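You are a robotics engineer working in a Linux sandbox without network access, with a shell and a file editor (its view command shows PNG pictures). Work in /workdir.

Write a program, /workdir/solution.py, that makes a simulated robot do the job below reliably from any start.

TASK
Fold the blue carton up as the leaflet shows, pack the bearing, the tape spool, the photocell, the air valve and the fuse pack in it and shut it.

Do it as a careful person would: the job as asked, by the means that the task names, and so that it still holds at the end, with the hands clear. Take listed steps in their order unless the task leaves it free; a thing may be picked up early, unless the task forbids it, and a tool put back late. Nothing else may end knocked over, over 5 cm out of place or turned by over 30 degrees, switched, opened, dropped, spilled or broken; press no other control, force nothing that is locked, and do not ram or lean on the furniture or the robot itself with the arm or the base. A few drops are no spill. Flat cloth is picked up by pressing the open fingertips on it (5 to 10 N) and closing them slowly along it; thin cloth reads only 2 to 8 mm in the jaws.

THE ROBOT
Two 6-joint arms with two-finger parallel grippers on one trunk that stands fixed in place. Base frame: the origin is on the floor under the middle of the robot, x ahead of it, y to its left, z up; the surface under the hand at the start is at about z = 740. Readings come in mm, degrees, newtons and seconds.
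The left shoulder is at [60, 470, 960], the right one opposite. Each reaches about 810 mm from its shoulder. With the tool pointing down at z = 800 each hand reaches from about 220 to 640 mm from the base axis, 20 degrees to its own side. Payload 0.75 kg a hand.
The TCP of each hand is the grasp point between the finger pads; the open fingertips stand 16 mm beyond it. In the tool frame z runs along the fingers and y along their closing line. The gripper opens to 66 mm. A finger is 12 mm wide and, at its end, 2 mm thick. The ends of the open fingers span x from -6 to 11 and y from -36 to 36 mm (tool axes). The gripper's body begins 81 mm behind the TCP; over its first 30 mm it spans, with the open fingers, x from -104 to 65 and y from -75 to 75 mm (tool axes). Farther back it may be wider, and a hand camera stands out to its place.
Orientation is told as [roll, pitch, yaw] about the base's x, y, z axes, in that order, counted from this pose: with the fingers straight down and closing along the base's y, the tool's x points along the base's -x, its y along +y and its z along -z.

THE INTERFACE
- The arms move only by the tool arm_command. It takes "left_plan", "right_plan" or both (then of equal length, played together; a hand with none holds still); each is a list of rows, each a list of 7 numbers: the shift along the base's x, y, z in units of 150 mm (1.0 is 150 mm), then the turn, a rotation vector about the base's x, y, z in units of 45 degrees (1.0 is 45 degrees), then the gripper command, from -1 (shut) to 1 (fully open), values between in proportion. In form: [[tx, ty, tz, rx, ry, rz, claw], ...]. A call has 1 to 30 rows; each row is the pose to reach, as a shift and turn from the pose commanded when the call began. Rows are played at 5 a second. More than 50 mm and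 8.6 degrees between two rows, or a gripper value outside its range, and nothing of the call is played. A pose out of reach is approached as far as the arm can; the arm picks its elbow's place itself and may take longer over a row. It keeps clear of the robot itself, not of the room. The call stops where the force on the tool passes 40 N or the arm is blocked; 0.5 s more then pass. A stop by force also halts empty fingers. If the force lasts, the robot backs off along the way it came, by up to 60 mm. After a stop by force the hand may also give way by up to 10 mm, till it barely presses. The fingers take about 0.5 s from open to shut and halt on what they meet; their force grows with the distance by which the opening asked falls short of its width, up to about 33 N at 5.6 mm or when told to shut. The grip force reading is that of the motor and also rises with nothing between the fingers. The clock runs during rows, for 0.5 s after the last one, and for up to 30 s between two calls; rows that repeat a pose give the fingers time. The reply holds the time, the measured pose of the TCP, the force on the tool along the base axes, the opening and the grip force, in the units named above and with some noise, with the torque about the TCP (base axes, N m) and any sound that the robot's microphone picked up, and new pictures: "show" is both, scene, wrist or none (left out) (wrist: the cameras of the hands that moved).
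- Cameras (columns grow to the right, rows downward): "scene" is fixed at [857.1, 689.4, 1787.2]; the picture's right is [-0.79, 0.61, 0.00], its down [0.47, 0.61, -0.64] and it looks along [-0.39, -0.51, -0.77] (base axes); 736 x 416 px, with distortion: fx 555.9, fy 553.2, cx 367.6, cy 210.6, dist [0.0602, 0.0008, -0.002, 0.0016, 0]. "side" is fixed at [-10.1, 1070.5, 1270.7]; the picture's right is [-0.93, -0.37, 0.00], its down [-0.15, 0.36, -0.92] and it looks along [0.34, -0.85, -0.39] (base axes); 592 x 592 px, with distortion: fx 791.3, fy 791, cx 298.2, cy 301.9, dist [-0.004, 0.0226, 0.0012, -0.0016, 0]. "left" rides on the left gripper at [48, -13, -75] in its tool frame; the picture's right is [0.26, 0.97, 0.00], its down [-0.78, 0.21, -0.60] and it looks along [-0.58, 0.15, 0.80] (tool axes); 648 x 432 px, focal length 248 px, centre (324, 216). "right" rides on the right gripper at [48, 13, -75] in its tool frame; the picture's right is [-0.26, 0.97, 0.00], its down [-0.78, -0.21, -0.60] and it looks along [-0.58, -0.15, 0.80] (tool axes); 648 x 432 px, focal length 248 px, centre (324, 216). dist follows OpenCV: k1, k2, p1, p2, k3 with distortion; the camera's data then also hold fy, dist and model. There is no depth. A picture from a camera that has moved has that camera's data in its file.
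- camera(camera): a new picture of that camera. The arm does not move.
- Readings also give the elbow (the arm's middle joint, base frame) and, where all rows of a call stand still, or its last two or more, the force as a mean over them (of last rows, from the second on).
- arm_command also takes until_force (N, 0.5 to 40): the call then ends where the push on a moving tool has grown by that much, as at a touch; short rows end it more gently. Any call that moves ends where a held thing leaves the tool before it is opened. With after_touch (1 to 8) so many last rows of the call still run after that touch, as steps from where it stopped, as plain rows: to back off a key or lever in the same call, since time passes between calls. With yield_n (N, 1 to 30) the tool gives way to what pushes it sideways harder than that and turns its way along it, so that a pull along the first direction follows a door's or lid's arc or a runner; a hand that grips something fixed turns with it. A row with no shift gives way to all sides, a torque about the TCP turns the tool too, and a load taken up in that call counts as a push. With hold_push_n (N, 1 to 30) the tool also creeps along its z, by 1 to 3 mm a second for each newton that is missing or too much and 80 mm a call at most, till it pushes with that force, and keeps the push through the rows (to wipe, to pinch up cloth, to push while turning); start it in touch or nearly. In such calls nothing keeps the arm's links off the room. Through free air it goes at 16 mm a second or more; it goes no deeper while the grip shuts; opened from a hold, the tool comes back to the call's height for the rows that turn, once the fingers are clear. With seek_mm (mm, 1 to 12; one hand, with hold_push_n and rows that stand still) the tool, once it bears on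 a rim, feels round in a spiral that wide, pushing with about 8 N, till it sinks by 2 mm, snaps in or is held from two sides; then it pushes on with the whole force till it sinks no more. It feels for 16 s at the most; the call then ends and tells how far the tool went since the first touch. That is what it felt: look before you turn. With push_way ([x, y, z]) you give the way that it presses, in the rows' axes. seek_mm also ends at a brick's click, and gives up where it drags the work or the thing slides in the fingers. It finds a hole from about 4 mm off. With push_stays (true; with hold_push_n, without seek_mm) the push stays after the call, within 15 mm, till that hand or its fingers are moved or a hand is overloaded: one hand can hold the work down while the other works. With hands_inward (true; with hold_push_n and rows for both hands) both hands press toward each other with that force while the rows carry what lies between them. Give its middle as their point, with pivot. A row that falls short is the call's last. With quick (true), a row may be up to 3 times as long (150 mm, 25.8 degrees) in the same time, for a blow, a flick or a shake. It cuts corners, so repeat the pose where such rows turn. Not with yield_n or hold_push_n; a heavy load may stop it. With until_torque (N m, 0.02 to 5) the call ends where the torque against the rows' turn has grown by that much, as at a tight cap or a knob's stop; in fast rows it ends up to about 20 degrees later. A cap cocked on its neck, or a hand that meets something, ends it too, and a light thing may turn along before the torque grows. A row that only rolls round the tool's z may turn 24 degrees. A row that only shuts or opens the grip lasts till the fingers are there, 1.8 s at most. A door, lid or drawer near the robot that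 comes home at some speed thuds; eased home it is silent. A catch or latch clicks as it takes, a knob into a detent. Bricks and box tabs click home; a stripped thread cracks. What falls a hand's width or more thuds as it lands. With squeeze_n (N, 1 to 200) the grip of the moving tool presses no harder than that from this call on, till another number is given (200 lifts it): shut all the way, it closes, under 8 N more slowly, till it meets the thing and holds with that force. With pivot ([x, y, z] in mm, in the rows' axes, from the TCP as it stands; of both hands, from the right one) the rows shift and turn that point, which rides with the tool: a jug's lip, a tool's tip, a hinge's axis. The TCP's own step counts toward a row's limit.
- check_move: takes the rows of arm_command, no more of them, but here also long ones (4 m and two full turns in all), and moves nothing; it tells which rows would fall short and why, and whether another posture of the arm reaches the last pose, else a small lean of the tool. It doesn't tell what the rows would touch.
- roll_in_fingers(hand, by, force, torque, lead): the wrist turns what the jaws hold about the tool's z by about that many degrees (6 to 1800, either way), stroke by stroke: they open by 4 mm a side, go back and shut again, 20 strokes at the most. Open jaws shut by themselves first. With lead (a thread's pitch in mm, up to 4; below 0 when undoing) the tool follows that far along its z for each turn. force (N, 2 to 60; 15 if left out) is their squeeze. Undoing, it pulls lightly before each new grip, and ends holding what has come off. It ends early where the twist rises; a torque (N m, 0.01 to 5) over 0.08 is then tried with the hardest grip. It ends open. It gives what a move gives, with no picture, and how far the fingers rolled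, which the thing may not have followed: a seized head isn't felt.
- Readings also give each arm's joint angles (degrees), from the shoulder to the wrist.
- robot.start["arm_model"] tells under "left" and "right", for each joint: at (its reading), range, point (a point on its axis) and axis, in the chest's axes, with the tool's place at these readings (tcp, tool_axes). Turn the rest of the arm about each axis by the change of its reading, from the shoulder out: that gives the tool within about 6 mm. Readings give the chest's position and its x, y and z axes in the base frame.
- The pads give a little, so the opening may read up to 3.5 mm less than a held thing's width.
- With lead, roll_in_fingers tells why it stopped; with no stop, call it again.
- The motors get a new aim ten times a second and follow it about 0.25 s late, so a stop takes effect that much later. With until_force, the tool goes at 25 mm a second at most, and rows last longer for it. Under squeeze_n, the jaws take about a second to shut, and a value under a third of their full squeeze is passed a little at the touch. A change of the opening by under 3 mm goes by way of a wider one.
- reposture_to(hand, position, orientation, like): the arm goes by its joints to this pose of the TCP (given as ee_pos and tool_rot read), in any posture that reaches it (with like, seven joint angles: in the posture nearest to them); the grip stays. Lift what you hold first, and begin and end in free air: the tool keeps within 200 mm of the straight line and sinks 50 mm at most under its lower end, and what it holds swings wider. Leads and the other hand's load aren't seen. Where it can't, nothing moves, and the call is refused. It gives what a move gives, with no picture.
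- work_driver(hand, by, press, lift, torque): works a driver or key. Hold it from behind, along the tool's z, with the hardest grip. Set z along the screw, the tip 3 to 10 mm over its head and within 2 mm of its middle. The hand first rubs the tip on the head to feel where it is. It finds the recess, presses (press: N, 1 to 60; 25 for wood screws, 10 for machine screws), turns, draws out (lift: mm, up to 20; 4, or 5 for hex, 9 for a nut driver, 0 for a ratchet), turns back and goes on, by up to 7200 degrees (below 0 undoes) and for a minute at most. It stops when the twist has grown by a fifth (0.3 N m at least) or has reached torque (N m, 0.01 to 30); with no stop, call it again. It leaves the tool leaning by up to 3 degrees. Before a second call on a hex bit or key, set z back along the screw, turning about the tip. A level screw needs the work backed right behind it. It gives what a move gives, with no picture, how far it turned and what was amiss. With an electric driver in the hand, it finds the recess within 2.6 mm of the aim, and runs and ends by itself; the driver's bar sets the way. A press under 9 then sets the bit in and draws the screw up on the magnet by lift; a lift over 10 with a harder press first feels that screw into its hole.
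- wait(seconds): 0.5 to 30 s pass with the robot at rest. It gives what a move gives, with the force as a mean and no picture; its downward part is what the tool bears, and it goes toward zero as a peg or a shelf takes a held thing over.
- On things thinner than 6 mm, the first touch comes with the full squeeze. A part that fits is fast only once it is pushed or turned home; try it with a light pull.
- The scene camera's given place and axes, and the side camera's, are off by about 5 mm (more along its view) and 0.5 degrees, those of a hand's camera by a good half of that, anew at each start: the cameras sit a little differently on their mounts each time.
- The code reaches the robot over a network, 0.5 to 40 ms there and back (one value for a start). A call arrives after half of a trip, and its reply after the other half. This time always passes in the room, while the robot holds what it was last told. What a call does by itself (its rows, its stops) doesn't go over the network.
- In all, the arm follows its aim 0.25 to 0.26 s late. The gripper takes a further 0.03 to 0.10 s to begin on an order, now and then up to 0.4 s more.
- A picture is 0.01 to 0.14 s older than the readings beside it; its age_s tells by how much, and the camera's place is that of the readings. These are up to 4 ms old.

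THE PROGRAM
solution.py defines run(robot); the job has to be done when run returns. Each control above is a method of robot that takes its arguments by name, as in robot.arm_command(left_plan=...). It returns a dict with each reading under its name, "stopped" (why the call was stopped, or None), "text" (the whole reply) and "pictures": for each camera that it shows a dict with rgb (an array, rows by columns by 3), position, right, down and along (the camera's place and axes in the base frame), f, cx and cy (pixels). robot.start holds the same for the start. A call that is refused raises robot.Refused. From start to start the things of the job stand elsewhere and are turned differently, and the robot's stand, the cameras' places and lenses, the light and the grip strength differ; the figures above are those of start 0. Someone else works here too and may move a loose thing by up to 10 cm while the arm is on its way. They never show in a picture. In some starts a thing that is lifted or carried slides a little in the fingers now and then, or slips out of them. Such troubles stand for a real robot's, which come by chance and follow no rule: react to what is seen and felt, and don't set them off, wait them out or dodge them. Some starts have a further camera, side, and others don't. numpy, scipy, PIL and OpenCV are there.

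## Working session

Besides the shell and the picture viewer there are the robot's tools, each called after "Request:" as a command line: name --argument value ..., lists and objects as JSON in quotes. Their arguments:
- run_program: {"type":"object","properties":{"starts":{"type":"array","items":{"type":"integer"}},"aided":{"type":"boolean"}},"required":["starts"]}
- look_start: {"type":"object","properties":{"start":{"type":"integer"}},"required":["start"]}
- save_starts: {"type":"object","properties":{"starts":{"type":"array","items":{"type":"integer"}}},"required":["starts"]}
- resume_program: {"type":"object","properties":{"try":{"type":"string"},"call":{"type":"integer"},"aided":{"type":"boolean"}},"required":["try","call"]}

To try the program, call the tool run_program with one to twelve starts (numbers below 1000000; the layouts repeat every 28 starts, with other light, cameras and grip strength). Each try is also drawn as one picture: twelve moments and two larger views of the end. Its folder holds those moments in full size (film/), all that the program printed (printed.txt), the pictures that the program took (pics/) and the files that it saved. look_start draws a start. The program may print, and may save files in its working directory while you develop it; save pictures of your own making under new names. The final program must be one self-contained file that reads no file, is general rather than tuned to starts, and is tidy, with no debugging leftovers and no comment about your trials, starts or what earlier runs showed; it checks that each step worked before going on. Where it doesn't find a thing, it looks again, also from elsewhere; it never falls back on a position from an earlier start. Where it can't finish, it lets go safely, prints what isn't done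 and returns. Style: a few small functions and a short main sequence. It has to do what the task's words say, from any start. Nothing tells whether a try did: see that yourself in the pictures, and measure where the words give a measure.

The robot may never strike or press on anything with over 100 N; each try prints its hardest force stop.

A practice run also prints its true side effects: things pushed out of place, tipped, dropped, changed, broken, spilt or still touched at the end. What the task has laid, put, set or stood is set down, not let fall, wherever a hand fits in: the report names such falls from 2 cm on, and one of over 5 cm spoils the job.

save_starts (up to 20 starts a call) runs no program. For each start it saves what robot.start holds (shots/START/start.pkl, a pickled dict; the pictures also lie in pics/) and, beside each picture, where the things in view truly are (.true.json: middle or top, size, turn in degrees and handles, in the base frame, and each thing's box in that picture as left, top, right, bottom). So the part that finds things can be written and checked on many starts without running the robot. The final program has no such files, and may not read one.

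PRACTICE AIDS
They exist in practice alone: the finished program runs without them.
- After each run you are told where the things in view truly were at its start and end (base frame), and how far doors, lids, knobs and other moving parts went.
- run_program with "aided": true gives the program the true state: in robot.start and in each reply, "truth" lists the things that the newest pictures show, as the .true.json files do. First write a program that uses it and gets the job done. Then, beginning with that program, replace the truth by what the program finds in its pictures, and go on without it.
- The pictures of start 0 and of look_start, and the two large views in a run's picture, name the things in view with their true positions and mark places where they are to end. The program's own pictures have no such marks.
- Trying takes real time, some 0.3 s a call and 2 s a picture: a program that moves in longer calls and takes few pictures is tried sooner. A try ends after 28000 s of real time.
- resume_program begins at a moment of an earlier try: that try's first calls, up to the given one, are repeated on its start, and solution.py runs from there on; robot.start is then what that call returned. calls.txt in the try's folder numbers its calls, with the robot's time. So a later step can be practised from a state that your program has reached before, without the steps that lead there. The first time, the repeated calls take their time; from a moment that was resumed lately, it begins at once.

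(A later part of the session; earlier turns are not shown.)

```bash
cd /workdir && cat src/e_job.py src/f_main.py dev/aided.py dev/all.py
```

```text
def on_lid(wall, lid, along_lid, flap=0, along_flap=0):
    """A point on the outside of the lid or its flap, with the creases at these angles."""
    return (81.6 * Y + 1.5 * Z + 48.1 * arc(Y, Z, wall) + along_lid * arc(Y, Z, wall + lid)
            + along_flap * arc(Y, Z, wall + lid + flap) + 1.5 * arc(Y, Z, wall + lid + flap - 90))


def lid_tip(wall, lid):
    """Where a fingertip lies behind the end of the lid."""
    return on_lid(wall, lid, 154) + Z - 18 * arc(Y, Z, max(wall + lid, 48))


class Job(Packer):
    """The folding. Each step looks first and does what is still missing, so it can be repeated."""

    def slide(self, goal):
        """Cage the flat blank between the hands in opposite notches, and move it. The fingers shut to come free."""
        self.clear_room()
        pairs = [{self.front: np.array([100.0 * sign, -144, 0]), self.back: np.array([-116.0 * sign, 143, 0])}
                 for sign in (1, -1)]
        notches = min(pairs, key=lambda pair: max(arm.strain(self.at(p)) for arm, p in pair.items()))
        for arm, p in notches.items():
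            self.hover(arm, p + 80 * Z, arm.trailing(self.at(p)), bow=0)
        self.look(*self.arms, moved=4)
        for arm, p in notches.items():
            self.move(arm, p * [1.15, 1.06, 0] + 20 * Z, gap=10, rows=4)
        for arm, height in self.touch({arm: p * [1.15, 1.06, 0] + Z for arm, p in notches.items()}).items():
            notches[arm][2] = height
        for pose in np.linspace(self.pose, goal, int(abs(goal - self.pose) @ [1, 1, 3] / 12) + 2):
            self.place(pose)
            for arm, p in notches.items():
                way = unit(p - self.local(arm.aim()[0]))
                self.move(arm, p, 2 * way - unit(p) - 3 * Z, R=arm.trailing(self.at(p)), step=12)
        self.play()
        for arm, p in notches.items():
            arm.to(arm.tip(), gap=0, push=0 * Z, rows=3)
            self.move(arm, p * [1.1, 1.04, 0] + 15 * Z, rows=3)
            self.move(arm, p + 80 * Z)
            arm.to(gap=OPEN, rows=2)
        self.look(*self.arms, moved=8)

    def pull(self, goal):
        """Move the carton by its near side, once that stands."""
        arm, p = self.front, 97 * X - 20 * Y + 25 * Z
        self.park(self.back)
        self.play(free=True)
        self.hover(arm, p, self.tool(15 * Y, Y), 40)
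        arm.to(gap=0, rows=3)
        self.play()
        self.place(goal)
        self.move(arm, p, R=self.tool(15 * Y, Y), step=12)
        arm.to(rows=2)
        arm.to(gap=OPEN, rows=3)
        self.rise(arm, 110)
        self.look(arm, moved=8)

    def centre(self, forward=0):
        """Bring the carton to where both hands reach it."""
        for _ in range(4):
            if (abs(self.pose - self.work_pose(forward)) < [8, 16, 3.5]).all():
                return
            (self.slide if self.carton["near side"] < 60 else self.pull)(self.work_pose(forward))
        raise Failed("the carton does not come along")

    def sweep(self, arm, hinge, out, width, top, bite, misses=0):
        """Turn a panel up with one fingertip, which bites on its cut edge or, with no bite, gets under it."""
        edge, slack, gap = hinge + width * out + Z, 0 * Z, min(OPEN, 11 / abs(arm.aim()[1][2, 1]))
        bite = min(bite + 2.5 * misses, 24)
        self.move(self.other(arm), push=-max(16, bite) * Z)
        self.move(arm, edge + 6 * out + 20 * Z, gap=gap)
        edge[2] = self.touch({arm: edge + 6 * out})[arm]
        if edge[2] < -0.5 and misses % 2:  # beyond the table's rim, which may keep the fingertip off the card
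            edge[2] = 3.5
        if bite:
            self.shove(arm, edge, -3 * Z - bite * out, rows=5)
            self.shove(arm, edge, -1.5 * Z - bite * out, rows=2)
            self.play()
            slack = self.local(arm.tip()) - edge

        def tip(angle):
            past = np.interp(angle, [50, 90], [0, 1])
            return (edge + slack * max(0, 1 - angle / 90) - width * out + 1.5 * past * arc(out, Z, angle - 90)
                    + (width - (4 * past if bite else 10)) * arc(out, Z, angle))
        for angle in [*range(0, 24, 4), *np.linspace(24, top, (top - 24) // 7 + 1)]:
            biting = np.interp(angle, [45, 85, 110], [bite, -2, 0])
            self.shove(arm, tip(angle), 220 / width * min(1, angle / 13) * arc(Z, -out, min(angle, 155))
                       - biting * arc(out, Z, angle), gap=np.interp(angle, [50, 100], [gap, min(gap, 30)]))
        self.peek()
        for force in range(12, 33, 4):
            if top > 150 and arm.force < 34 and self.local(arm.tip())[2] > edge[2] + 13:
                self.move(arm, push=force * arc(Z, -out, 160), rows=2)
                self.peek()
        self.move(arm, push=-biting / 2 * arc(out, Z, top))
        for angle in (0.8 * top, 0.65 * top, 0.5 * top):
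            self.shove(arm, tip(angle), 0 * Z)
        self.move(arm, tip(0.5 * top) + 15 * out)

    def fold(self, hinge, out, width, R, top, wanted, bite):
        """Pry the panel watched up and bend it over, until it springs back no farther than to the angle wanted."""
        for tries in range(8):
            self.hover(self.back, hinge + (width + 6) * out + 72 * Z, R, out=out)
            self.look(self.back, moved=3)
            names = list(self.watched[0])
            angle = sum(self.carton[name] for name in names)
            if angle >= wanted:
                return
            if angle > 8:
                self.sweep(self.back, hinge, out, width, top, bite * (angle < 40))
            else:
                self.sweep(self.back, hinge, out, width, 45, bite, tries)
            self.carton[names[0]] = wanted if angle > 8 else 12
        raise Failed(f"the {names[0]} does not stay up")

    def side_tool(self, arm, out):
        return self.tool(-8 * out + (22 if out[0] > 0 else 40) * self.inward(arm), self.inward(arm))

    def hold_base(self, arm):
        self.centre()
        if arm.push.any():
            return
        self.park(self.other(arm))
        self.play(free=True)
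        if arm is self.front:
            self.hold(arm, 10 * Y - 10 * X, 42 * Y + 8 * X, Y)
        else:
            self.hold(arm, 40 * Y, -40 * Y, -Y)

    def fold_sides(self):
        for where, out in SIDES:
            self.hold_base(self.front)
            self.watched = [{where + " side": range(0, 109, 6)}, {where + " front ear": range(-60, 13, 6)},
                            {where + " back ear": range(-60, 13, 6)}]
            self.fold(96.5 * out + 40 * Y, out, 48.2, self.side_tool(self.back, out), top=152, wanted=76, bite=16)

    def fold_ear(self, arm, where, out):
        end, name = -self.inward(arm), f"{where} {'front' if arm is self.front else 'back'} ear"
        self.watched = [{where + " side": range(54, 103, 8), name: range(-60, 115, 6)}]

        def tip(angle):
            return 97 * out + 78.3 * end + 46 * arc(end, -out, angle) + 3 * arc(out, end, angle) + 11 * Z
        for _ in range(4):
            self.hover(arm, tip(0) - 30 * out + 65 * Z, self.side_tool(arm, out), out=out)
            self.look(arm)
            if self.carton[name] > 70:
                return
            start = max(self.carton[name] - 35, -70)
            self.move(arm, tip(start) + 60 * Z)
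            self.move(arm, tip(start))
            for angle in np.linspace(start, 163, int((163 - start) / 10)):
                self.move(arm, tip(angle), 1.5 * arc(-out, -end, angle), gap=np.interp(angle, [90, 130], [OPEN, 20]))
            self.play()
            for angle in np.linspace(163, 75, 6):
                self.move(arm, tip(angle), 0 * Z)
            self.carton[name] = 85
        raise Failed(f"the {name} does not stay in")

    def right_sides(self):
        """Push the sides upright, or their ears would stand in the way of the front wall's top."""
        arm, self.watched = self.front, [{where + " side": range(60, 97, 4)} for where, _ in SIDES]
        for force in (2.5, 3.5, 5):
            for where, out in SIDES[::-1]:
                self.hover(arm, 135 * out - 30 * Y + 34 * Z, self.side_tool(arm, out), out=out)
                self.shove(arm, 97 * out - 30 * Y + 36 * Z, -force * out, step=10)
                self.peek()
                self.shove(arm, 120 * out - 30 * Y + 40 * Z, 0 * Z)
                self.carton[where + " side"] = 90
            self.look_from_front()
            if min(self.carton["near side"], self.carton["far side"]) > 85:
                return
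        raise Failed("the sides do not stay upright")

    def fold_ears(self, end):
        arm = getattr(self, end)
        for where, out in SIDES[::-1]:
            self.hold_base(self.other(arm))
            self.fold_ear(arm, where, out)

    def wall_tool(self, lean):
        return self.tool(lean * Y - 4 * X, -X)

    def stroke(self, finger, *path):
        """Lead the inner or outer fingertip across the front wall by rows of y, z, lean, gap and push in y and z."""
        y, z, lean, gap = path[0]
        self.hover(self.front, np.array([-45, y, z]), self.wall_tool(lean), gap, finger)
        for y, z, lean, gap, *push in path[1:]:
            self.shove(self.front, [-45, y, z], np.r_[0, push], R=self.wall_tool(lean), gap=gap, step=12, rows=2)

    def raise_wall(self):
        self.stroke(-Y, (-198, 6, 40, 66), (-179, 7, 40, 66, 2, 0), (-172, 27, 40, 66, 2, 1), (-160, 51, 40, 66, 2, 1),
                    (-140, 70, 40, 66, 2, 1), (-112, 82, 35, 40, 3, 1), (-76, 82, 30, 40, 3, 0),
                    (-125, 78, 30, 66, 0, 0), (-195, 85, 30, 66, 0, 0))
        self.carton["front wall"] = 48

    def roll_wall(self):
        """The inner finger tips the wall over the ears while the outer one keeps it upright. It presses close to the
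        upper crease, or the inner crease would take all the bending, and then strokes the wall down."""
        self.stroke(Y, (-170, 62, 36, 0), (-124, 78, 44, 40, 1, 0), (-88, 80, 48, 66, 3, 0), (-66, 77, 48, 66, 6, -2),
                    (-48, 69, 46, 55, 5, -4), (-60, 61, 44, 33, 4, -5), (-65, 50, 42, 25, 4, -15), (-65, 50, 42, 25, 4, -15),
                    (-50, 54, 32, 40, 2, -4), (-44, 40, 20, 45, 0, -7), (-50, 26, 8, 37, -2, -6), (-57, 17, 0, 32, -3, -3),
                    (-58, 8, -10, 36, -3, 0))

    def latch_wall(self):
        """One hand pinches the foot of the doubled wall and rocks the tabs into their slots. It eases off while the
        other hand presses them home."""
        front, back = self.front, self.back
        self.use(front, front.aim()[1])
        for lean in (-10, 0, -10, 0):
            self.move(front, [-45, -78, 8], -2 * Y, R=self.wall_tool(lean), gap=0, rows=4)
        self.peek()
        if 5 < front.width < 16:
            self.hold(back, np.array([68, -70, 48]), -32 * X - 14 * Y, -Y)
            for force in (22, 26, 30):
                self.move(back, push=-force * Z, rows=3)
                front.to(gap=0, push=0 * Z, rows=3)
                front.to(gap=10, rows=12)
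                self.peek()
                if self.clicks:
                    break
            self.move(back, push=0 * Z)
            self.move(back, [85, -60, 80])
            self.move(back, [85, 60, 90], step=40)
            self.peek()
        front.to(gap=OPEN, push=0 * Z, rows=3)

    def fold_front(self):
        for tries in range(8):
            if self.clicks:
                self.watched = []
                self.carton["front wall"] = self.carton["wall top"] = self.carton["inner wall"] = 90
                return self.look_from_front()
            self.hold_base(self.back)
            self.watched = [{"front wall": range(0, 61, 3), "wall top": [*range(0, 31, 5), 45, 85, 100]}]
            self.hover(self.front, -200 * Y + 80 * Z, self.wall_tool(22), out=-Y)
            self.look(self.front, moved=3)
            if 2 * self.carton["front wall"] + self.carton["wall top"] < 12:
                self.sweep(self.front, -131 * Y, -Y, 51.7, 55, 14, tries)
                self.carton["wall top"] = 12
            else:
                self.right_sides()
                self.raise_wall()
                self.roll_wall()
                self.latch_wall()
        raise Failed("the tabs do not click home")

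    def hold_lid(self):
        self.hold(self.front, 205 * Y, 44 * Y - 8 * X, Y)

    def hold_tray(self):
        self.park(self.back)
        self.play(free=True)
        self.hold(self.front, -10 * Y, 30 * Y + 6 * X, -X)
        self.watched = [{"lid": range(0, 25, 3), "back wall": range(0, 49, 4)}, {"flap": range(0, 91, 6)}]

    def fold_wings(self):
        self.park(self.back)
        self.hold_lid()
        for where, out in SIDES:
            self.watched = [{where + " wing": range(0, 121, 6)}]
            self.fold(92 * out + 254 * Y, out, 39.4, self.tool(-8 * out - 33 * Y, -Y), top=175, wanted=84, bite=18)

    def fold_flap(self):
        """The flap is too stiff to be pried up: tip the whole lid, and press it down again with a finger under the flap."""
        for _ in range(3):
            self.hold_tray()
            self.fold(129.7 * Y, Y, 192.7, self.tool(-45 * Y, -X), top=45, wanted=8, bite=8)
            if self.carton["flap"] > 45:
                return
            self.move(self.back, 335 * Y + 8 * Z, gap=0)
            self.move(self.back, 305 * Y + 3 * Z)
            self.move(self.back, push=-4 * Y - 5 * Z, rows=2)
            self.play()
            self.hold_lid()
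            self.move(self.back, push=0 * Z)
            self.sweep(self.back, 282.9 * Y, Y, 39.5, top=130, bite=0)
            self.carton["flap"] = 65
        raise Failed("the flap does not stay up")

    def raise_back(self):
        """Get under the tipped lid, and stand the back wall up by it."""
        arm = self.back
        if not self.front.push.any():
            self.hold_tray()
        del self.watched[1:]
        for _ in range(4):
            self.park(arm)
            self.look(arm)
            slope = self.carton["back wall"] + self.carton["lid"]
            if slope > 28:
                self.watched = []
                return
            self.hover(arm, 330 * Y + 75 * Z, self.tool(-45 * Y, -X), out=Y, bow=0)
            self.move(arm, lid_tip(0, slope) + 30 * Y, gap=0)
            for wall in np.linspace(0, 90, 14):
                push = 1.5 * arc(Z, -Y, wall + 25) - np.interp(wall, [10, 40], [5, 0]) * arc(Y, Z, wall + 15)
                self.shove(arm, lid_tip(wall, min(30, slope + wall)), push, rows=1 if wall else 3, step=30)
            self.play()
            for wall in np.linspace(90, 20, 8):
                self.shove(arm, lid_tip(wall, 5 + wall / 4), 0 * Z, step=30)
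            self.move(arm, 330 * Y + 75 * Z)
            self.carton["back wall"], self.carton["lid"] = 30, 13
        raise Failed("the back wall does not come up")

    def shut_lid(self):
        front, back = self.front, self.back
        self.park(back)
        self.look_from_front()
        self.hold(front, -80 * Y + 48 * Z - 60 * X, 52 * Y - 5 * X, Y, 9)
        self.hover(back, 325 * Y + 90 * Z, self.tool(-42 * Y, -X), 0, -Y)
        self.move(back, 20 * X + lid_tip(20, 10))
        for wall, lid in np.linspace((35, 14), (75, 45), 8):
            self.move(back, 20 * X + lid_tip(wall, lid), arc(Z, -Y, wall + lid), step=30)
        for wall, lid, r in np.linspace((80, 52, 130), (87, 64, 55), 6):
            self.move(back, 20 * X + on_lid(wall, lid, r), 150 / r * arc(Z, -Y, wall + lid), step=30)
        self.play()
        self.move(back, 20 * X + on_lid(88, 66, 42), R=self.tool(-17 * Y, -X))
        self.move(back, gap=OPEN, rows=5)
        self.move(back, R=self.tool(-34 * Y, -X), rows=2)
        self.move(back, 20 * X + on_lid(88, 66, 53))
        self.peek()  # dev
        self.move(front, push=0 * Z)
        self.move(front, -110 * Y + 85 * Z - 60 * X)
        self.carton["back wall"], self.carton["lid"] = 88, 72
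        self.hover(front, on_lid(88, 70, 153.2, 60, 20) - 25 * Y, self.tool(45 * Y, -X), 0)
        self.move(back, 20 * X + on_lid(88, 72, 55), R=self.tool(-30 * Y, -X), rows=2)
        self.watched = [{"back wall": range(70, 95, 4), "lid": range(45, 97, 3)}, {"flap": range(50, 101, 6)}]
        self.peek()  # dev
        for flap in range(60, 111, 10):
            self.move(front, on_lid(88, 72, 153.2, flap, 20), (flap - 60) / 6 * arc(Y, Z, 250 + flap))
        self.peek()  # dev
        for lid in range(74, 83, 2):
            self.move(front, on_lid(88, lid, 153.2, 182 - lid, 20))
            self.move(back, 20 * X + on_lid(88, lid, 55), R=self.tool((lid - 102) * Y, -X))
        self.peek()  # dev
        self.move(front, -95 * Y + 70 * Z, 0 * Z, rows=3)
        self.play()
        self.move(back, 20 * X + on_lid(90, 91, 55), -10 * Z, R=self.tool(-15 * Y, -X), rows=4)
        self.peek()  # dev
        self.move(front, -95 * Y + 95 * Z)
        self.move(front, -55 * Y + 95 * Z)
        self.move(front, -55 * Y + 50 * Z, -8 * Z)
        self.play()
        self.rise(back, 120)
        self.play()
        self.carton["lid"], self.carton["flap"] = 93, 87
        self.park(back)
        self.park(front)
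        self.look(front, moved=6)
        if self.carton["back wall"] + self.carton["lid"] < 176:
            raise Failed("the lid has sprung open")

    def steps(self):
        return ([("clear room for the blank", self.clear_room), ("bring the blank within reach", self.centre),
                 ("fold the sides up", self.fold_sides)]
                + [(f"fold the {end} ears in", functools.partial(self.fold_ears, end)) for end in ("back", "front")]
                + [("fold the front wall over them", self.fold_front),
                   ("pull the tray forward", lambda: self.centre(65)),
                   ("fold the lid's wings", self.fold_wings), ("fold the lid's flap", self.fold_flap),
                   ("fold the back wall up", self.raise_back)]
                + [(f"pack the {part.name}", functools.partial(self.pack, part)) for part in self.parts]
                + [("shut the lid", self.shut_lid)])


def attempt(job, name, step):
    """Try a step a few times. After a failure or a stop, let go and look at everything again."""
    for _ in range(TRIES):
        try:
            if job.lost:
                job.survey()
            step()
            return True
        except (Failed, job.robot.Refused) as why:
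            print(f"Could not {name}: {why}")
            job.lost = True
        finally:
            if job.lost:
                job.let_go()
    return False


def run(robot):
    job = Job(robot)
    steps = job.steps()
    while steps and attempt(job, *steps[0]):
        steps.pop(0)
    print("Not done: " + ", ".join(name for name, _ in steps) if steps else "The carton is packed and shut.")

I = lambda v: ','.join(f'{x:.0f}' for x in v)
short = lambda n: ''.join(w[0] for w in n.split())
def tname(n): return 'blue carton '+n.replace('wing','lid wing').replace('flap','lid flap')
class DevJob(Job):
    step = 0
    def peek(s): s.play(show='none' if s.robot.mock else 'wrist')
    def peek2(s): s.back.to(); s.peek()
    def true_angle(s, n):
        a, b = ('right', 'left') if s.front.side > 0 else ('left', 'right')
        return s.robot.T.get(tname(n.replace('near', a).replace('far', b)), {}).get('now', np.nan)
    def fit(s, view, moved):
        if s.robot.mock: return True
        ok = super().fit(view, moved); t = s.robot.T.get('blue carton')
        e = I(np.r_[s.pose[:2]-t['centre'][:2], wrap(s.pose[2]-t['yaw'])]) if t else ''
        print(s.robot.n, 'FIT' if moved else 'fit', view.arm.name[0], 'ok' if ok else 'BAD', s.stats[:2], 'pose', I(s.pose), 'err', e, 'wob', I(s.stats[2][:3]), *(f'{short(n)} {s.carton[n]:.0f}/{s.true_angle(n):.0f}' for r in s.watched for n in r))
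        return ok
_find = Part.find
def mockup(job):
    g = run.__globals__; T = job.robot.T
    class V:
        def __init__(s, r, arm=None): s.arm = arm
        def true(s): return s
        blue = np.zeros((9, 9)); rgb = np.ones((9, 9, 3))
        def project(s, p): return p[..., :2]
    def find(p, *a):
        if p.place is None: p.place, p.yaw = np.r_[T[p.name]['centre'][:2], TABLE], T[p.name]['yaw']
        elif (f := sys._getframe(1)).f_code.co_name == 'set_aside': p.place = np.r_[job.at(f.f_locals['p'])[:2], TABLE]
        return True
    def measure(s, views):
        for n in s.watched[0] if s.watched else ():
            if 'ear' not in n and n != 'back wall' and s.carton[n] < 14: s.carton[n] += 7 if len(s.watched[0]) < 3 else 3
    import geo; x, y, a = geo.flatpose(T); a = np.degrees(a)
    g.update(View=V, camera_shift=lambda *a: 0*Z, find_carton=lambda *k: np.array([x, y, (a+90) % 360-90])); Part.find = find; Tracker.measure = measure
    def boom(s, why): raise SystemExit('FAILED '+str([(f.name,f.lineno) for f in traceback.extract_stack() if 'solution' in f.filename][4:-1])+why)
    Failed.__init__ = boom
def logfind(job):
    def find(p, *a):
        ok = _find(p, *a); t = job.robot.T.get(p.name)
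        print(job.robot.n, 'FIND', p.name, ok, f'{p.score:.2f}', *((I(p.place[:2]), *(('err', I((p.place-t['centre'])[:2]), 'yaw', I([wrap(2*(p.yaw-t['yaw']))/2*(not p.round)]), 'z', t['foot_top_z'], t['tilt']) if t else ())) if ok else ()))
        return ok
    Part.find = find
def go(j, last=99, first=None):
    (mockup if j.robot.mock else logfind)(j)
    for j.step, (name, step) in list(enumerate(j.steps()))[j.step if first is None else first:last+1]:
        print(j.robot.n, 'STEP', j.step, name, j.robot.last['clock'])
        if not attempt(j, name, step): return print('GAVE UP')
    print('DONE')
TRIES = 2
def main(j): go(j)
```

```bash
cd /workdir && cat src/b_see.py src/b_things.py; cat dev/harness.py; cat sm.sh an.sh lg.sh
```

```text
def grid(*axes):
    return np.stack(np.meshgrid(*axes, indexing="ij"), -1).astype(float)


def along(line, step):
    """Points spaced along a polyline, clear of its corners, and the direction at each."""
    pairs = [(a + unit(b - a) * s, unit(b - a)) for a, b in zip(line, line[1:])
             for s in np.arange(step / 2, np.linalg.norm(b - a) - step / 3, step)]
    return np.array(pairs).transpose(1, 0, 2)


def sample(image, pixels):
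    return map_coordinates(image, [pixels[..., 1], pixels[..., 0]], order=1, output=float)


class View:
    """A picture with its camera, and which of its pixels are carton blue, and which table or cut card."""

    def __init__(self, reply, arm=None):
        picture = reply["pictures"][arm.name if arm else "scene"]
        self.arm, self.joints = arm, arm and arm.joints
        self.position = np.array(picture["position"], float)
        self.axes = np.array([picture[key] for key in ("right", "down", "along")], float).T
        self.lens = np.array([[picture["f"], 0, picture["cx"]], [0, picture.get("fy", picture["f"]), picture["cy"]], Z])
        rgb = cv2.undistort(picture["rgb"], self.lens, np.array(picture.get("dist", np.zeros(5)), float))
        self.rgb = cv2.GaussianBlur(rgb.astype(np.float32), (0, 0), 0.7) + 8
        red, _, blue = self.rgb.transpose(2, 0, 1)
        self.tint, self.blue, self.warm = blue - red, blue > 1.45 * red, (red > 1.1 * blue) & (red > 85)

    def shades(self):
        """The colours as shares of the table's colour, with the carton and the hand's own fingers painted out."""
        table = np.median(self.rgb[self.warm], 0) if self.warm.any() else 160
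        hidden = binary_opening(self.blue, iterations=2) | (self.arm.fingers if self.arm else False)
        return np.where(binary_dilation(hidden, iterations=4)[..., None], 0.85, self.rgb / table).astype(np.float32)

    def true(self):
        return self.arm.true_view(self, self.arm.error)

    def project(self, points):
        p = (points - self.position) @ self.axes @ self.lens.T
        return p[..., :2] / np.maximum(p[..., 2:], 1e-3)

    def rays(self, pixels):
        return np.insert(pixels, 2, 1, -1) @ np.linalg.inv(self.lens).T @ self.axes.T

    def lift(self, pixels, height):
        """The points, so high above the table, that these pixels show."""
        rays = self.rays(pixels)
        return self.position + rays * (TABLE + height - self.position[2]) / np.minimum(rays[..., 2:], -1e-3)

    def normals(self, points, tangents):
        return unit(self.project(points + tangents) - self.project(points)) @ [[0, -1], [1, 0]]

    def blue_ends(self, pixels, normals, reach):
        """How far along each normal the blue ends, and whether it does."""
        steps = np.arange(-reach - 2, reach + 3)
        line = pixels[:, None] + steps[:, None] * normals[:, None]
        tint, blue, warm = (sample(image, line) for image in (self.tint, self.blue, self.warm))
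        steps, drop = steps[2:-2], np.maximum(tint[:, 1:-3] - tint[:, 3:-1], 0.01)
        score = drop * (blue[:, :-4] > 0.5) * (warm[:, 4:] > 0.5) / (1 + 2 * abs(steps) / reach)
        drop = drop ** 2 * (abs(steps - steps[score.argmax(1), None]) <= 2)
        return drop @ steps / drop.sum(1), score.max(1) > 0


def camera_shift(view, brightest):
    """How far the hand's camera sits from its given place, by the outline of the open fingers."""
    p, R = view.arm.chain(view.joints)[2:]
    light = np.log(np.clip(brightest, 60, 130))
    finger = np.array([[-4.9, 33, -4], [-1.2, 33, 16.3], [8.4, 33, 16.3], [8.4, 34.9, 16.3], [13.2, 41.8, -4]])
    points, tangents = np.hstack([along(finger, 2), along(finger[::-1] * [1, -1, 1], 2)]) @ R.T
    across, best = view.normals(p + points, tangents), 0 * Z
    for step, width in ((1.2, 2.5), (0.2, 1)):
        def contrast(shifts):
            pixels = view.project(p + points - (shifts @ R.T)[:, None])
            return (sample(light, pixels + width * across) - sample(light, pixels - width * across)).sum(1)
        best = best_of(contrast, best + step * grid(*[range(-9, 10)] * 3))
    return best


def blank():
    """The carton's panels: name, parent and outline in the flat blank. An outline begins and ends on its crease."""
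    middle = [("base", "base", [[96.5, -81.6], [96.5, 81.6]]),
              ("front wall", "base", [[96.5, -81.6], [96.5, -129.6]]),
              ("wall top", "front wall", [[94.5, -129.6], [93.9, -136.3]]),
              ("inner wall", "wall top", [[93.9, -136.3], [91.1, -182.7], [71.6, -182.7], [69.1, -185.7],
                                          [38.5, -185.7], [36.1, -182.7]]),
              ("back wall", "base", [[96.5, 81.6], [96.5, 129.7]]),
              ("lid", "back wall", [[92, 129.7], [92, 282.9]]),
              ("flap", "lid", [[86.8, 282.9], [74.9, 322.4]])]
    panels = [(name, parent, half + [[-x, y] for x, y in half[::-1]]) for name, parent, half in middle]
    for where, sign in (("near", 1), ("far", -1)):
        panels += [(f"{where} {name}", parent, np.array(outline) * [sign, 1]) for name, parent, outline in (
            ("side", "base", [[96.5, -78.3], [144.7, -78.3], [144.7, 78.3], [96.5, 78.3]]),
            ("front ear", where + " side", [[100, -78.3], [100, -138], [133, -138], [142.8, -118], [142.8, -78.3]]),
            ("back ear", where + " side", [[100, 78.3], [100, 135], [132.3, 135], [142.5, 115], [142.5, 78.3]]),
            ("wing", "lid", [[92, 136.7], [105.5, 142.2], [118, 156], [131.4, 180.6], [131.4, 261], [92, 276.5]]))]
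    return [(name, parent, np.insert(np.array(outline, float), 2, 1.5, 1)) for name, parent, outline in panels]


class Carton:
    """The carton's shape in its own frame, and the edges that a camera sees of it."""

    def __init__(self):
        self.names, parents, self.outlines = zip(*blank())
        self.parents, self.angles = [self.names.index(name) for name in parents], np.zeros(len(parents))
        self.labels, self.hinges, rims = np.full((700, 700), -1, np.int16), [], []
        for i, outline in enumerate(self.outlines):
            cv2.fillPoly(self.labels, [np.round(outline[:, :2] + 350).astype(np.int32)], i)
            axis = unit(outline[0] - outline[-1])
            sense = np.sign(np.cross(axis, outline.mean(0) - outline[0])[2])
            self.hinges.append(axis * sense)
            points, tangents = along(np.vstack([outline, outline[:1]]), 4)
            rims.append((np.full(len(points), i), points, tangents * sense))
        self.owner, self.points, self.tangents = map(np.concatenate, zip(*rims))
        self.cut = self.panel_at(self.points + 2 * np.cross(self.tangents, Z)) < 0

    def __getitem__(self, name):
        return self.angles[self.names.index(name)]

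    def __setitem__(self, name, angle):
        self.angles[self.names.index(name)] = angle

    def panel_at(self, points):
        column, row = np.clip(np.round(points[..., :2] + 350), 0, 699).astype(int).T
        return self.labels[row, column].T

    def family(self, names):
        """Which panels are these or hang on them, apart from the ears, which bend easily."""
        family = np.isin(self.names, names)
        for i, parent in enumerate(self.parents):
            family[i] |= family[parent] and not self.names[i].endswith(" ear")
        return family

    def frames(self, angles):
        R, t = np.tile(np.eye(3), (len(angles), 1, 1)), np.zeros((len(angles), 3))
        for i, (parent, outline) in enumerate(zip(self.parents[1:], self.outlines[1:]), 1):
            R[i] = R[parent] @ turn(self.hinges[i] * angles[i])
            t[i] = t[parent] + (R[parent] - R[i]) @ outline[0]
        return R, t

    def bent(self, points, owner, angles):
        R, t = self.frames(angles)
        return np.einsum("nab,nb->na", R[owner], points) + t[owner]

    def top(self):
        points = self.bent(self.points, self.owner, self.angles)
        return points[points[:, 2].argmax()] * [0, 1, 1]

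    def hits(self, eye, rays):
        """For each panel and ray, at what multiple of the ray they meet."""
        depths = []
        for i, (R, t) in enumerate(zip(*self.frames(self.angles))):
            start, ways = (eye - t) @ R, rays @ R
            depth = (1.5 - start[2]) / (ways[:, 2] + 1e-9)
            depths.append(np.where((depth > 0) & (self.panel_at(start + depth[:, None] * ways) == i), depth, np.inf))
        return np.array(depths)

    def edges(self, view, chosen=slice(None)):
        """Where the blue should end in a view: points of the flat blank, their panels, pixels and outward normals."""
        owner = self.owner[chosen]
        R, t = (frame[owner] for frame in self.frames(self.angles))
        eye = np.einsum("na,nab->nb", view.position - t, R) - self.points[chosen]
        flat = self.points[chosen] + 1.5 * np.sign(eye) * Z
        points = self.bent(flat, owner, self.angles)
        pixels = view.project(points)
        normals = view.normals(points, np.einsum("nab,nb->na", R, self.tangents[chosen]))
        normals *= -np.sign(eye[:, 2:] * np.linalg.det(view.axes))
        cut = self.cut[chosen] & ((unit(eye) * np.cross(self.tangents[chosen], Z)).sum(1) > 0.3)
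        free = np.isinf(self.hits(view.position, view.rays(pixels + 4 * normals)).min(0))
        seen = (cut | free) & (self.hits(view.position, points - view.position).min(0) > 0.98)
        return flat[seen], owner[seen], pixels[seen], normals[seen]

    def agreement(self, view, chosen=slice(None)):
        """How many points of the edges the picture bears out, less those that it contradicts."""
        _, _, pixels, normals = self.edges(view, chosen)
        off, found = view.blue_ends(pixels, normals, 8)
        line = pixels[:, None] + np.arange(-8, 9)[:, None] * normals[:, None]
        plain = np.maximum(sample(view.blue, line).min(1), sample(view.warm, line).min(1))
        return (found / (1 + (off / 6) ** 2) - plain).sum()

    def measure(self, views, ranges):
        """Set the creases named to those of their angles that agree best with the views."""
        chosen = self.family(list(ranges))[self.owner]
        creases = [self.names.index(name) for name in ranges]
        before, trials, scores = self.angles[creases], grid(*ranges.values()).reshape(-1, len(ranges)), []
        for trial in trials:
            self.angles[creases] = trial
            sunk = max(0, -4 - self.bent(self.points, self.owner, self.angles)[chosen, 2].min())
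            scores.append(sum(self.agreement(view, chosen) for view in views) - abs(trial - before).sum() / 50 - 3 * sunk)
        self.angles[creases] = trials[np.argmax(scores)]


def posed(points, poses):
    """The points of a thing on the table, for each of its poses (x, y, yaw)."""
    flat = (points[:, 0] + 1j * points[:, 1]) * np.exp(1j * np.radians(poses[:, 2:])) + poses[:, :1] + 1j * poses[:, 1:2]
    return np.stack([flat.real, flat.imag, 0 * flat.real + TABLE + points[:, 2]], -1)


def best_of(score, trials):
    trials = trials.reshape(-1, 3)
    return trials[np.concatenate([score(part) for part in np.array_split(trials, len(trials) // 3000 + 1)]).argmax()]


def find_carton(carton, views):
    """The pose at which the carton, folded as it is, has the most blue inside its cut edges and table outside."""
    rim = np.flatnonzero(carton.cut)[::5]
    points = np.vstack([carton.bent(carton.points[rim] + out * np.cross(carton.tangents[rim], Z), carton.owner[rim],
                                    carton.angles) for out in (-12, 12)])

    def score(poses):
        blue = sum(sample(view.blue - 1.0 * view.warm, view.project(posed(points, poses))) for view in views)
        return blue @ np.repeat([1, -1], len(rim))
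    rough = [best_of(score, grid(range(270, 560, 16), range(-290, 300, 16), range(yaw - 84, yaw + 85, 8))) for yaw in (0, 180)]
    fine = np.array([best_of(score, pose + grid(range(-16, 17, 4), range(-20, 21, 4), range(-6, 7, 2))) for pose in rough])
    carton.dbg = score(fine), len(points)  # dev
    return best_of(score, fine)


def carton_frame(pose):
    """Origin and axes of the carton's frame: X toward the robot, Y toward the lid, Z up from the table."""
    R = turn(Z * pose[2])
    return np.array([*pose[:2], TABLE]), R * [-np.sign(R[0, 0]), 1, 1]


class Tracker(Rig):
    """Keeps one estimate of the arms' errors and the carton's pose and creases, corrected by each picture."""

    def __init__(self, robot):
        super().__init__(robot)
        self.carton, self.watched = Carton(), []
        arm = [1, 1, 1, 2.5, 2.5, 2.5, 5, 5, 3, .5, .5, 2, 2, .5, .4, .8, .3, .3, .3]
        self.doubt = np.diag(np.r_[arm, arm, np.full(18, 0.05)] ** 2)
        self.place([400, 0, 180])

    def place(self, pose, wobble=0 * Z):
        self.pose = np.array(pose, float)
        origin, self.axes = carton_frame(self.pose)
        self.origin = origin - wobble
        self.front, self.back = self.arms if self.axes[1, 1] < 0 else self.arms[::-1]

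    def state(self):
        return np.r_[self.arms[0].error, self.arms[1].error, self.pose, self.carton.angles, np.zeros(6)]

    def placed(self, view, state):
        """A hand's view in the carton's frame."""
        origin, axes = carton_frame(state[38:41])
        view = view.arm.true_view(view, state[19 * self.arms.index(view.arm):][:19], state[56:])
        view.position, view.axes = (view.position - origin) @ axes, axes.T @ view.axes
        return view

    def measure(self, views):
        for ranges in self.watched:
            self.carton.measure([self.placed(view, self.state()) for view in views], ranges)

    def fit(self, view, moved):
        """Fit the estimate to a view, if that shows the carton, which may have moved so far."""
        carton, x, x0 = copy.copy(self.carton), self.state(), self.state()
        creases = 6 * np.isin(carton.names, sum(map(list, self.watched), [])) + (abs(carton.angles) > 5)
        doubt = np.diag(np.r_[np.zeros(38), moved, moved, moved / 3, creases, [0.8] * 3, [0.2] * 3] ** 2)
        doubt[:56, :56] += self.doubt
        prior = np.linalg.inv(doubt)
        for reach in (40, 30, 20, 14, 9, 6, 4, 4)[0 if doubt.diagonal()[[4, 23, 40]].max() > 2 else 2:]:
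            flat, owner, pixels, normals = carton.edges(self.placed(view, x))
            off, found = view.blue_ends(pixels, normals, reach)
            if found.sum() < 15:
                self.stats = int(found.sum()), 0, x[56:]  # dev
                return False
            J = approx_fprime(x, lambda x: (self.placed(view, x).project(carton.bent(flat, owner, x[41:56]))
                                            * normals).sum(1), 1e-4)
            weighed = J.T * found / (1 + (4 * off / reach) ** 2) / (0.7 + reach / 4) ** 2
            x = x + np.linalg.solve(prior + weighed @ J, weighed @ off - prior @ (x - x0))
            carton.angles = x[41:56]
        self.stats = int(found.sum()), round(carton.agreement(self.placed(view, x))), x[56:]  # dev
        if carton.agreement(self.placed(view, x)) < 0.5 * found.sum():
            return False
        self.arms[0].error, self.arms[1].error, self.carton.angles = x[:19], x[19:38], x[41:56]
        self.doubt = np.linalg.inv(prior + weighed @ J)[:56, :56]
        self.place(x[38:41], x[56:59])
        return True


def hues(shades):
    """Colours on a scale on which hue counts for more than brightness, and glare not at all."""
    light = np.log(shades)
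    grey = light.mean(2, keepdims=True)
    return cv2.GaussianBlur((3 * (light - grey) + 0.4 * np.minimum(grey, 0)).astype(np.float32), (0, 0), 0.6)


def likeness(image, stencil):
    """At each place, the mean of how well the pattern and how well the colours match."""
    misfit = cv2.matchTemplate(image, stencil, cv2.TM_SQDIFF) / (stencil ** 2).sum()
    return (cv2.matchTemplate(image, stencil, cv2.TM_CCOEFF_NORMED) + 1 - misfit) / 2


class Part:
    """A part to pack. Its top is told by patches: x, radius or half sizes, and colour in percent of the table's."""

    def __init__(self, name, size, slot, *patches):
        self.name, self.slot, self.patches = name, np.array(slot, float), patches
        self.length, self.width, self.height = size
        self.round, self.place, self.yaw, self.packed = self.length == self.width, None, 0, False

    def where(self):
        if self.place is None:
            raise Failed(f"the {self.name} is not to be seen")
        return self.place

    def stencil(self, yaw, step, n):
        x, y = np.moveaxis(grid(*[range(-n * step - step // 2, n * step + step // 2 + 1)] * 2) @ turn(Z * yaw)[:2, :2], 2, 0)
        colours = np.full((*x.shape, 3), 85.0)
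        for middle, half, colour in self.patches:
            if np.isscalar(half):
                colours[np.hypot(x - middle, y) < half] = colour
            else:
                colours[(abs(x - middle) < half[0]) & (abs(y) < half[1])] = colour
        return hues(cv2.resize(colours / 100, (2 * n + 1,) * 2, interpolation=cv2.INTER_AREA))

    def scores(self, view, middle, half, step, yaws):
        """A grid of places about the middle, and how like the part the view is at each place and yaw."""
        n = int((self.length / 2 + 9) / step)
        places = grid(*(m + step * np.arange(-h // step - n, h // step + n) for m, h in zip(middle, half)), middle[2:])[:, :, 0]
        pixels = view.project(places + self.height * Z).astype(np.float32)
        top = hues(cv2.remap(view.shades, pixels, None, cv2.INTER_LINEAR, borderValue=(0.85, 0.85, 0.85)))
        scores = np.dstack([likeness(top, self.stencil(yaw, step, n)) for yaw in (yaws[:1] if self.round else yaws)])
        return places[n:-n, n:-n], scores * (0.6 + 0.4 * unit(view.position - places[n:-n, n:-n])[..., 2:])

    def find(self, views, others, middle, half=(140, 140)):
        """Note the place and yaw, away from the other parts, at which the best few views agree on the part."""
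        places, scores = zip(*(self.scores(view, middle, half, 3, range(0, 360, 20)) for view in views))
        near = np.array([maximum_filter(score.max(2), 7) + score.max(2) / 100 for score in scores])
        support = np.sort(near, 0)[-3:].mean(0)
        for other in others:
            if other is not self and other.place is not None:
                support[np.linalg.norm(places[0] - other.place, axis=2) < 30] = 0
        i, j = np.unravel_index(support.argmax(), support.shape)
        best = near[:, i, j].argmax()
        yaw = 20 * maximum_filter(scores[best], (7, 7, 1))[i, j].argmax()
        places, scores = self.scores(views[best], places[0][i, j], (15, 15), 1, range(yaw - 16, yaw + 17, 2))
        self.dbg = support, near[:, i, j]  # dev
        i, j, k = np.unravel_index(scores.argmax(), scores.shape)
        self.score = scores.max()  # dev
        self.place, self.yaw = places[i, j] if scores.max() > 0.45 else None, yaw - 16 + 2 * k
        return self.place is not None


def parts():
    steel, black, port = (72, 76, 88), (33, 35, 42), (54, 49, 40)
    return [Part("tape spool", (54, 54, 18), (-55, -23, 14), (0, 27, (100, 36, 38)), (0, 12, (48, 40, 42))),
            Part("photocell", (72, 32, 19), (54, -27, 90),
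                 (30, (6, 4), steel), (0, (24, 16), (118, 105, 32)), (0, (17, 7), (60, 61, 50))),
            Part("fuse pack", (60, 40, 19), (44, 38, 0), (0, (31, 20), (38, 70, 51))),
            Part("bearing", (47, 47, 18), (4, -27, 0),
                 (0, 23.5, steel), (0, 18.5, (38, 42, 51)), (0, 13, steel), (0, 9, (28, 28, 28))),
            Part("air valve", (78, 26, 21), (-38, 38, 0),
                 (-14, (25, 13), (92, 97, 113)), (25, (14, 13), black), (-26, 6, port), (-4, 6, port))]
import pickle, builtins, sys, base64, zlib, traceback
np.set_printoptions(precision=1, suppress=True, linewidth=200)
def print(*a): builtins.print(*a, file=open('out.txt', 'a'))
class Spy:
    def __init__(s, robot):
        s.r = robot; s.start = robot.start; s.Refused = robot.Refused; s.n = 0; s.log = [dict(tag='start', r=robot.start, last=robot.start, n=-1)]; s.said = {}; s.job = None; s.last = robot.start
        s.mock = type(robot).__name__ == 'Mock'; s.T = {t['name']: t for t in robot.start.get('truth', [])}; s.verbose = True
    def call(s, name, kw):
        r = getattr(s.r, name)(**kw); s.n += 1; f = sys._getframe(2)
        while f.f_code.co_name in ('play', 'view', 'look', 'peek', '<lambda>', '<listcomp>'): f = f.f_back
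        tag = f.f_code.co_name; j = s.job
        if name != 'camera': s.last = r
        for t in r.get('truth', []) or []: s.T[t['name']] = t
        s.log.append(dict(tag=tag, r=r, last=s.last, n=s.n, kw=kw, state=pickle.dumps(s.state())))
        o = []
        for t in r.get('truth', []) if r['pictures'] else []:
            k = ''.join(w[0] for w in t['name'][12:].split())
            if 'now' in t and abs(t['now']-s.said.get(k, 0)) > 1.2: s.said[k] = t['now']; o.append(f"{k}={t['now']:.0f}")
            if t['name'] == 'blue carton' and s.said.get(k) != (v := [int(x) for x in t['centre']+[t['yaw'], t['tilt']]]): s.said[k] = v; o.append(str(v))
        for a in j.arms if s.verbose else ():
            if a.name+'_plan' in kw:
                a.read(r); C = j.axes.T; I = lambda v: ','.join(f'{x:.0f}' for x in v)
                o.insert(0, f"{a.name[0]} {I(C@(a.tip()-j.origin))} e {I(C@(a.tip()-a.aim()[0])) if not a.rows else ''} F {I(C@r[a.name+'_ft_force'])} w{a.width:.0f}/{r[a.name+'_gripper_force']:.0f}")
        if o: print(s.n, tag, *o)
        for l in r['text'].split('\n') if name != 'camera' else ():
            if not l.startswith(('clock','left_','right_','chest','stops so far','left joints allow','right joints allow')): print(s.n, '   !!', l[:250])
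        return r
    def state(s):
        d = {k: v for k, v in s.job.__dict__.items() if k not in ('robot', 'arms', 'front', 'back', 'carton', 'parts')}
        return dict(parts=[(p.place, p.yaw, p.packed) for p in s.job.parts], job=d, angles=s.job.carton.angles, arms=[a.__dict__ for a in s.job.arms], n=s.n, said=s.said, T=s.T)
    def restore(s):
        d = pickle.loads(zlib.decompress(base64.b64decode(STATE))); s.n, s.said, s.T = d['n'], d['said'], d['T']; s.job.__dict__.update(d['job']); s.job.carton.angles = d['angles']; s.job.place(s.job.pose)
        for p, e in zip(s.job.parts, d['parts']): p.place, p.yaw, p.packed = (*e, False)[:3]
        for a, e in zip(s.job.arms, d['arms']):
            a.__dict__.update(e); a.rows = []
            if s.mock:
                Q = a.inverse(*a.sent); s.r.q[a.name] = Q[np.abs(Q-a.q).sum(1).argmin()]; s.r.g[a.name] = a.gap; s.r.n = s.n
            else: a.read(s.start)
    def arm_command(s, **kw): return s.call('arm_command', kw)
    def reposture_to(s, **kw): return s.call('reposture_to', kw)
    def camera(s, **kw): return s.call('camera', kw)
    def wait(s, **kw): return s.call('wait', kw)
def run(robot):
    spy = Spy(robot); spy.job = job = DevJob(spy)
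    if RESUME: spy.restore()
    if spy.mock: STIFFNESS[:] *= 1000
    try: main(job)
    except Exception:
        print(traceback.format_exc()[-900:])
        if spy.mock: raise
    finally:
        print('clock', spy.last['clock']); pickle.dump(spy.log, open('log.pkl', 'wb'))
cd /workdir; for d in runs/$1_*; do echo "== $d"; grep "STEP\|^Could\|GAVE\|DONE\|Error\|^clock" $d/out.txt | awk '/STEP/{printf "%s@%s ",$3,$1;next}{print substr($0,1,130)}'; done; date
cd /workdir; awk -v a=${3:-0} -v b=${4:-9999} '$1+0>=a && $1+0<=b && /=/ {s="";for(i=3;i<=NF;i++) if($i~/=/) s=s" "$i; printf "%s%s%s;", $1, substr($2,1,2), s} /STEP/ && $1+0>=a && $1+0<=b {print ""}' runs/$1_start$2/out.txt | grep .
cd /workdir; grep -v " fit \|look_round\|so far\|FIND" runs/$1_start$2/out.txt | awk -v a=${3:-0} -v b=${4:-9999} '{if ($1+0>0) n=$1+0; if (n>=a && n<=b) print}' | cut -c1-${5:-150} | sed 's/-0\([, ]\)/0\1/g'
```

```bash
cd /workdir && sh lg.sh 092 113 166 186 | cut -c1-140; cat tools/pv.py | head -40; cat tools/ld.py
```

```text
166 lower r 45,42,11 e 0,2,-2 F 2,3,2 w39/28
167 put r 59,40,80 e 1,0,0 F -2,-2,-4 w66/0 [398, 70, 741, -177, 0] rbe=87 bw=28
167 STEP 13 pack the bearing 526.4
168 pack r -1,329,133 e -1,-1,3 F -6,-4,0 w66/0
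169 look_from_front l 1,-121,89 e 1,-1,-1 F 4,-5,1 w66/0
169 FIT l ok (248, 232) pose 397,72,184 err -1,2,1 wob 0,0,0
170 spot r -1,329,132 e -1,-1,2 F 3,1,0 w66/0 l 45,-334,74 e -2,-1,0 F 0,0,2 w66/0
171 lower l 46,-333,15 e -1,-1,0 F -2,-1,2 w66/0
172 pick l 46,-333,7 e -1,-1,0 F 2,0,3 w46/29
173 pack l 6,-25,71 e 2,-2,-4 F 3,-4,0 w46/30
174 put l 4,-23,50 e 0,0,-2 F 0,0,2 w46/29
175 lower l 6,-23,14 e 2,0,0 F 0,1,1 w46/29
176 put l 5,-21,82 e 1,2,0 F -1,2,-3 w66/0
176 STEP 14 pack the air valve 553.1
177 pack r -1,329,131 e -1,-1,1 F 4,0,1 w66/0
178 look_from_front l 0,-120,90 e 0,0,0 F -4,4,-4 w66/0
178 FIT l ok (260, 236) pose 397,72,184 err -1,2,1 wob 0,0,0
179 spot r -60,517,70 e 0,1,0 F -1,-1,3 w66/0 l -1,-231,129 e -1,-1,-1 F -6,4,-3 w66/0
180 lower r -60,522,10 e 1,2,-1 F 7,1,2 w44/0
181 pick r -62,522,2 e -1,1,-1 F 5,-2,2 w25/30
182 pack r -15,304,186 e  F -8,-5,-1 w25/30
183 pack r -38,42,72 e 0,0,-2 F -1,-2,2 w25/30
184 put r -37,44,49 e 1,2,-3 F -1,-1,2 w25/30
185 lower r -37,42,10 e 1,2,-4 F 8,11,2 w25/30
186 put r -9,42,72 e 1,1,-3 F -9,-14,-3 w66/0 [398, 72, 741, -176, 0]
186 STEP 15 shut the lid 585.2
import sys,glob,pickle,os,numpy as np,cv2
if os.path.exists('/workdir/tmp/m.png'): os.remove('/workdir/tmp/m.png')
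d=sorted(glob.glob(f"/workdir/runs/{os.environ.get('R','')}*"))[-1];L={e['n']:e for e in pickle.load(open(d+'/log.pkl','rb'))}
cols,sc,crop=int(sys.argv[1]),float(sys.argv[2]),sys.argv[3];T=[]
for a in sys.argv[4:]:
    n,*c=a.split(':');P=L[int(n)]['r']['pictures']
    for k in c or P:
        im=P[k]['rgb'][...,::-1]
        if crop!='-': x0,y0,x1,y1=map(int,crop.split(','));im=im[y0:y1,x0:x1]
        im=cv2.resize(im,None,fx=sc,fy=sc,interpolation=cv2.INTER_AREA if sc<1 else cv2.INTER_CUBIC);cv2.putText(im,f"{n} {k} {L[int(n)]['tag']}",(4,14),0,.45,(0,255,255));T.append(im)
h=max(t.shape[0] for t in T);w=max(t.shape[1] for t in T);M=np.zeros((h*-(-len(T)//cols),w*cols,3),np.uint8)
for i,t in enumerate(T): M[i//cols*h:,i%cols*w:][:t.shape[0],:t.shape[1]]=t
cv2.imwrite('/workdir/tmp/m.png',M)
import pickle,glob,sys,numpy as np
exec(''.join(open(f).read() for f in sorted(glob.glob('/workdir/src/*.py'))))
np.set_printoptions(precision=2,suppress=True,linewidth=200)
_L={}
def load(run,n):
    if run not in _L: _L.clear();_L[run]={e['n']:e for e in pickle.load(open(f'/workdir/runs/{run}/log.pkl','rb'))}
    e=_L[run][n]
    class R: start=e['last']
    j=Job(R);d=pickle.loads(e['state']);j.__dict__.update(d['job']);j.carton.angles=d['angles'];j.place(j.pose);j.T=d['T']
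    for p,v in zip(j.parts,d['parts']): p.place,p.yaw=v[:2]
    for a,v in zip(j.arms,d['arms']): a.__dict__.update(v);a.read(e['last'])
    return j,[View(e['r'],a) for a in j.arms if a.name in e['r']['pictures']]+([View(e['r'])] if 'scene' in e['r']['pictures'] else [])
```

```bash
cd /workdir && R=092_start113 python3 tools/pv.py 2 0.8 - 178 176 186 187
```

```text
(no output)
```

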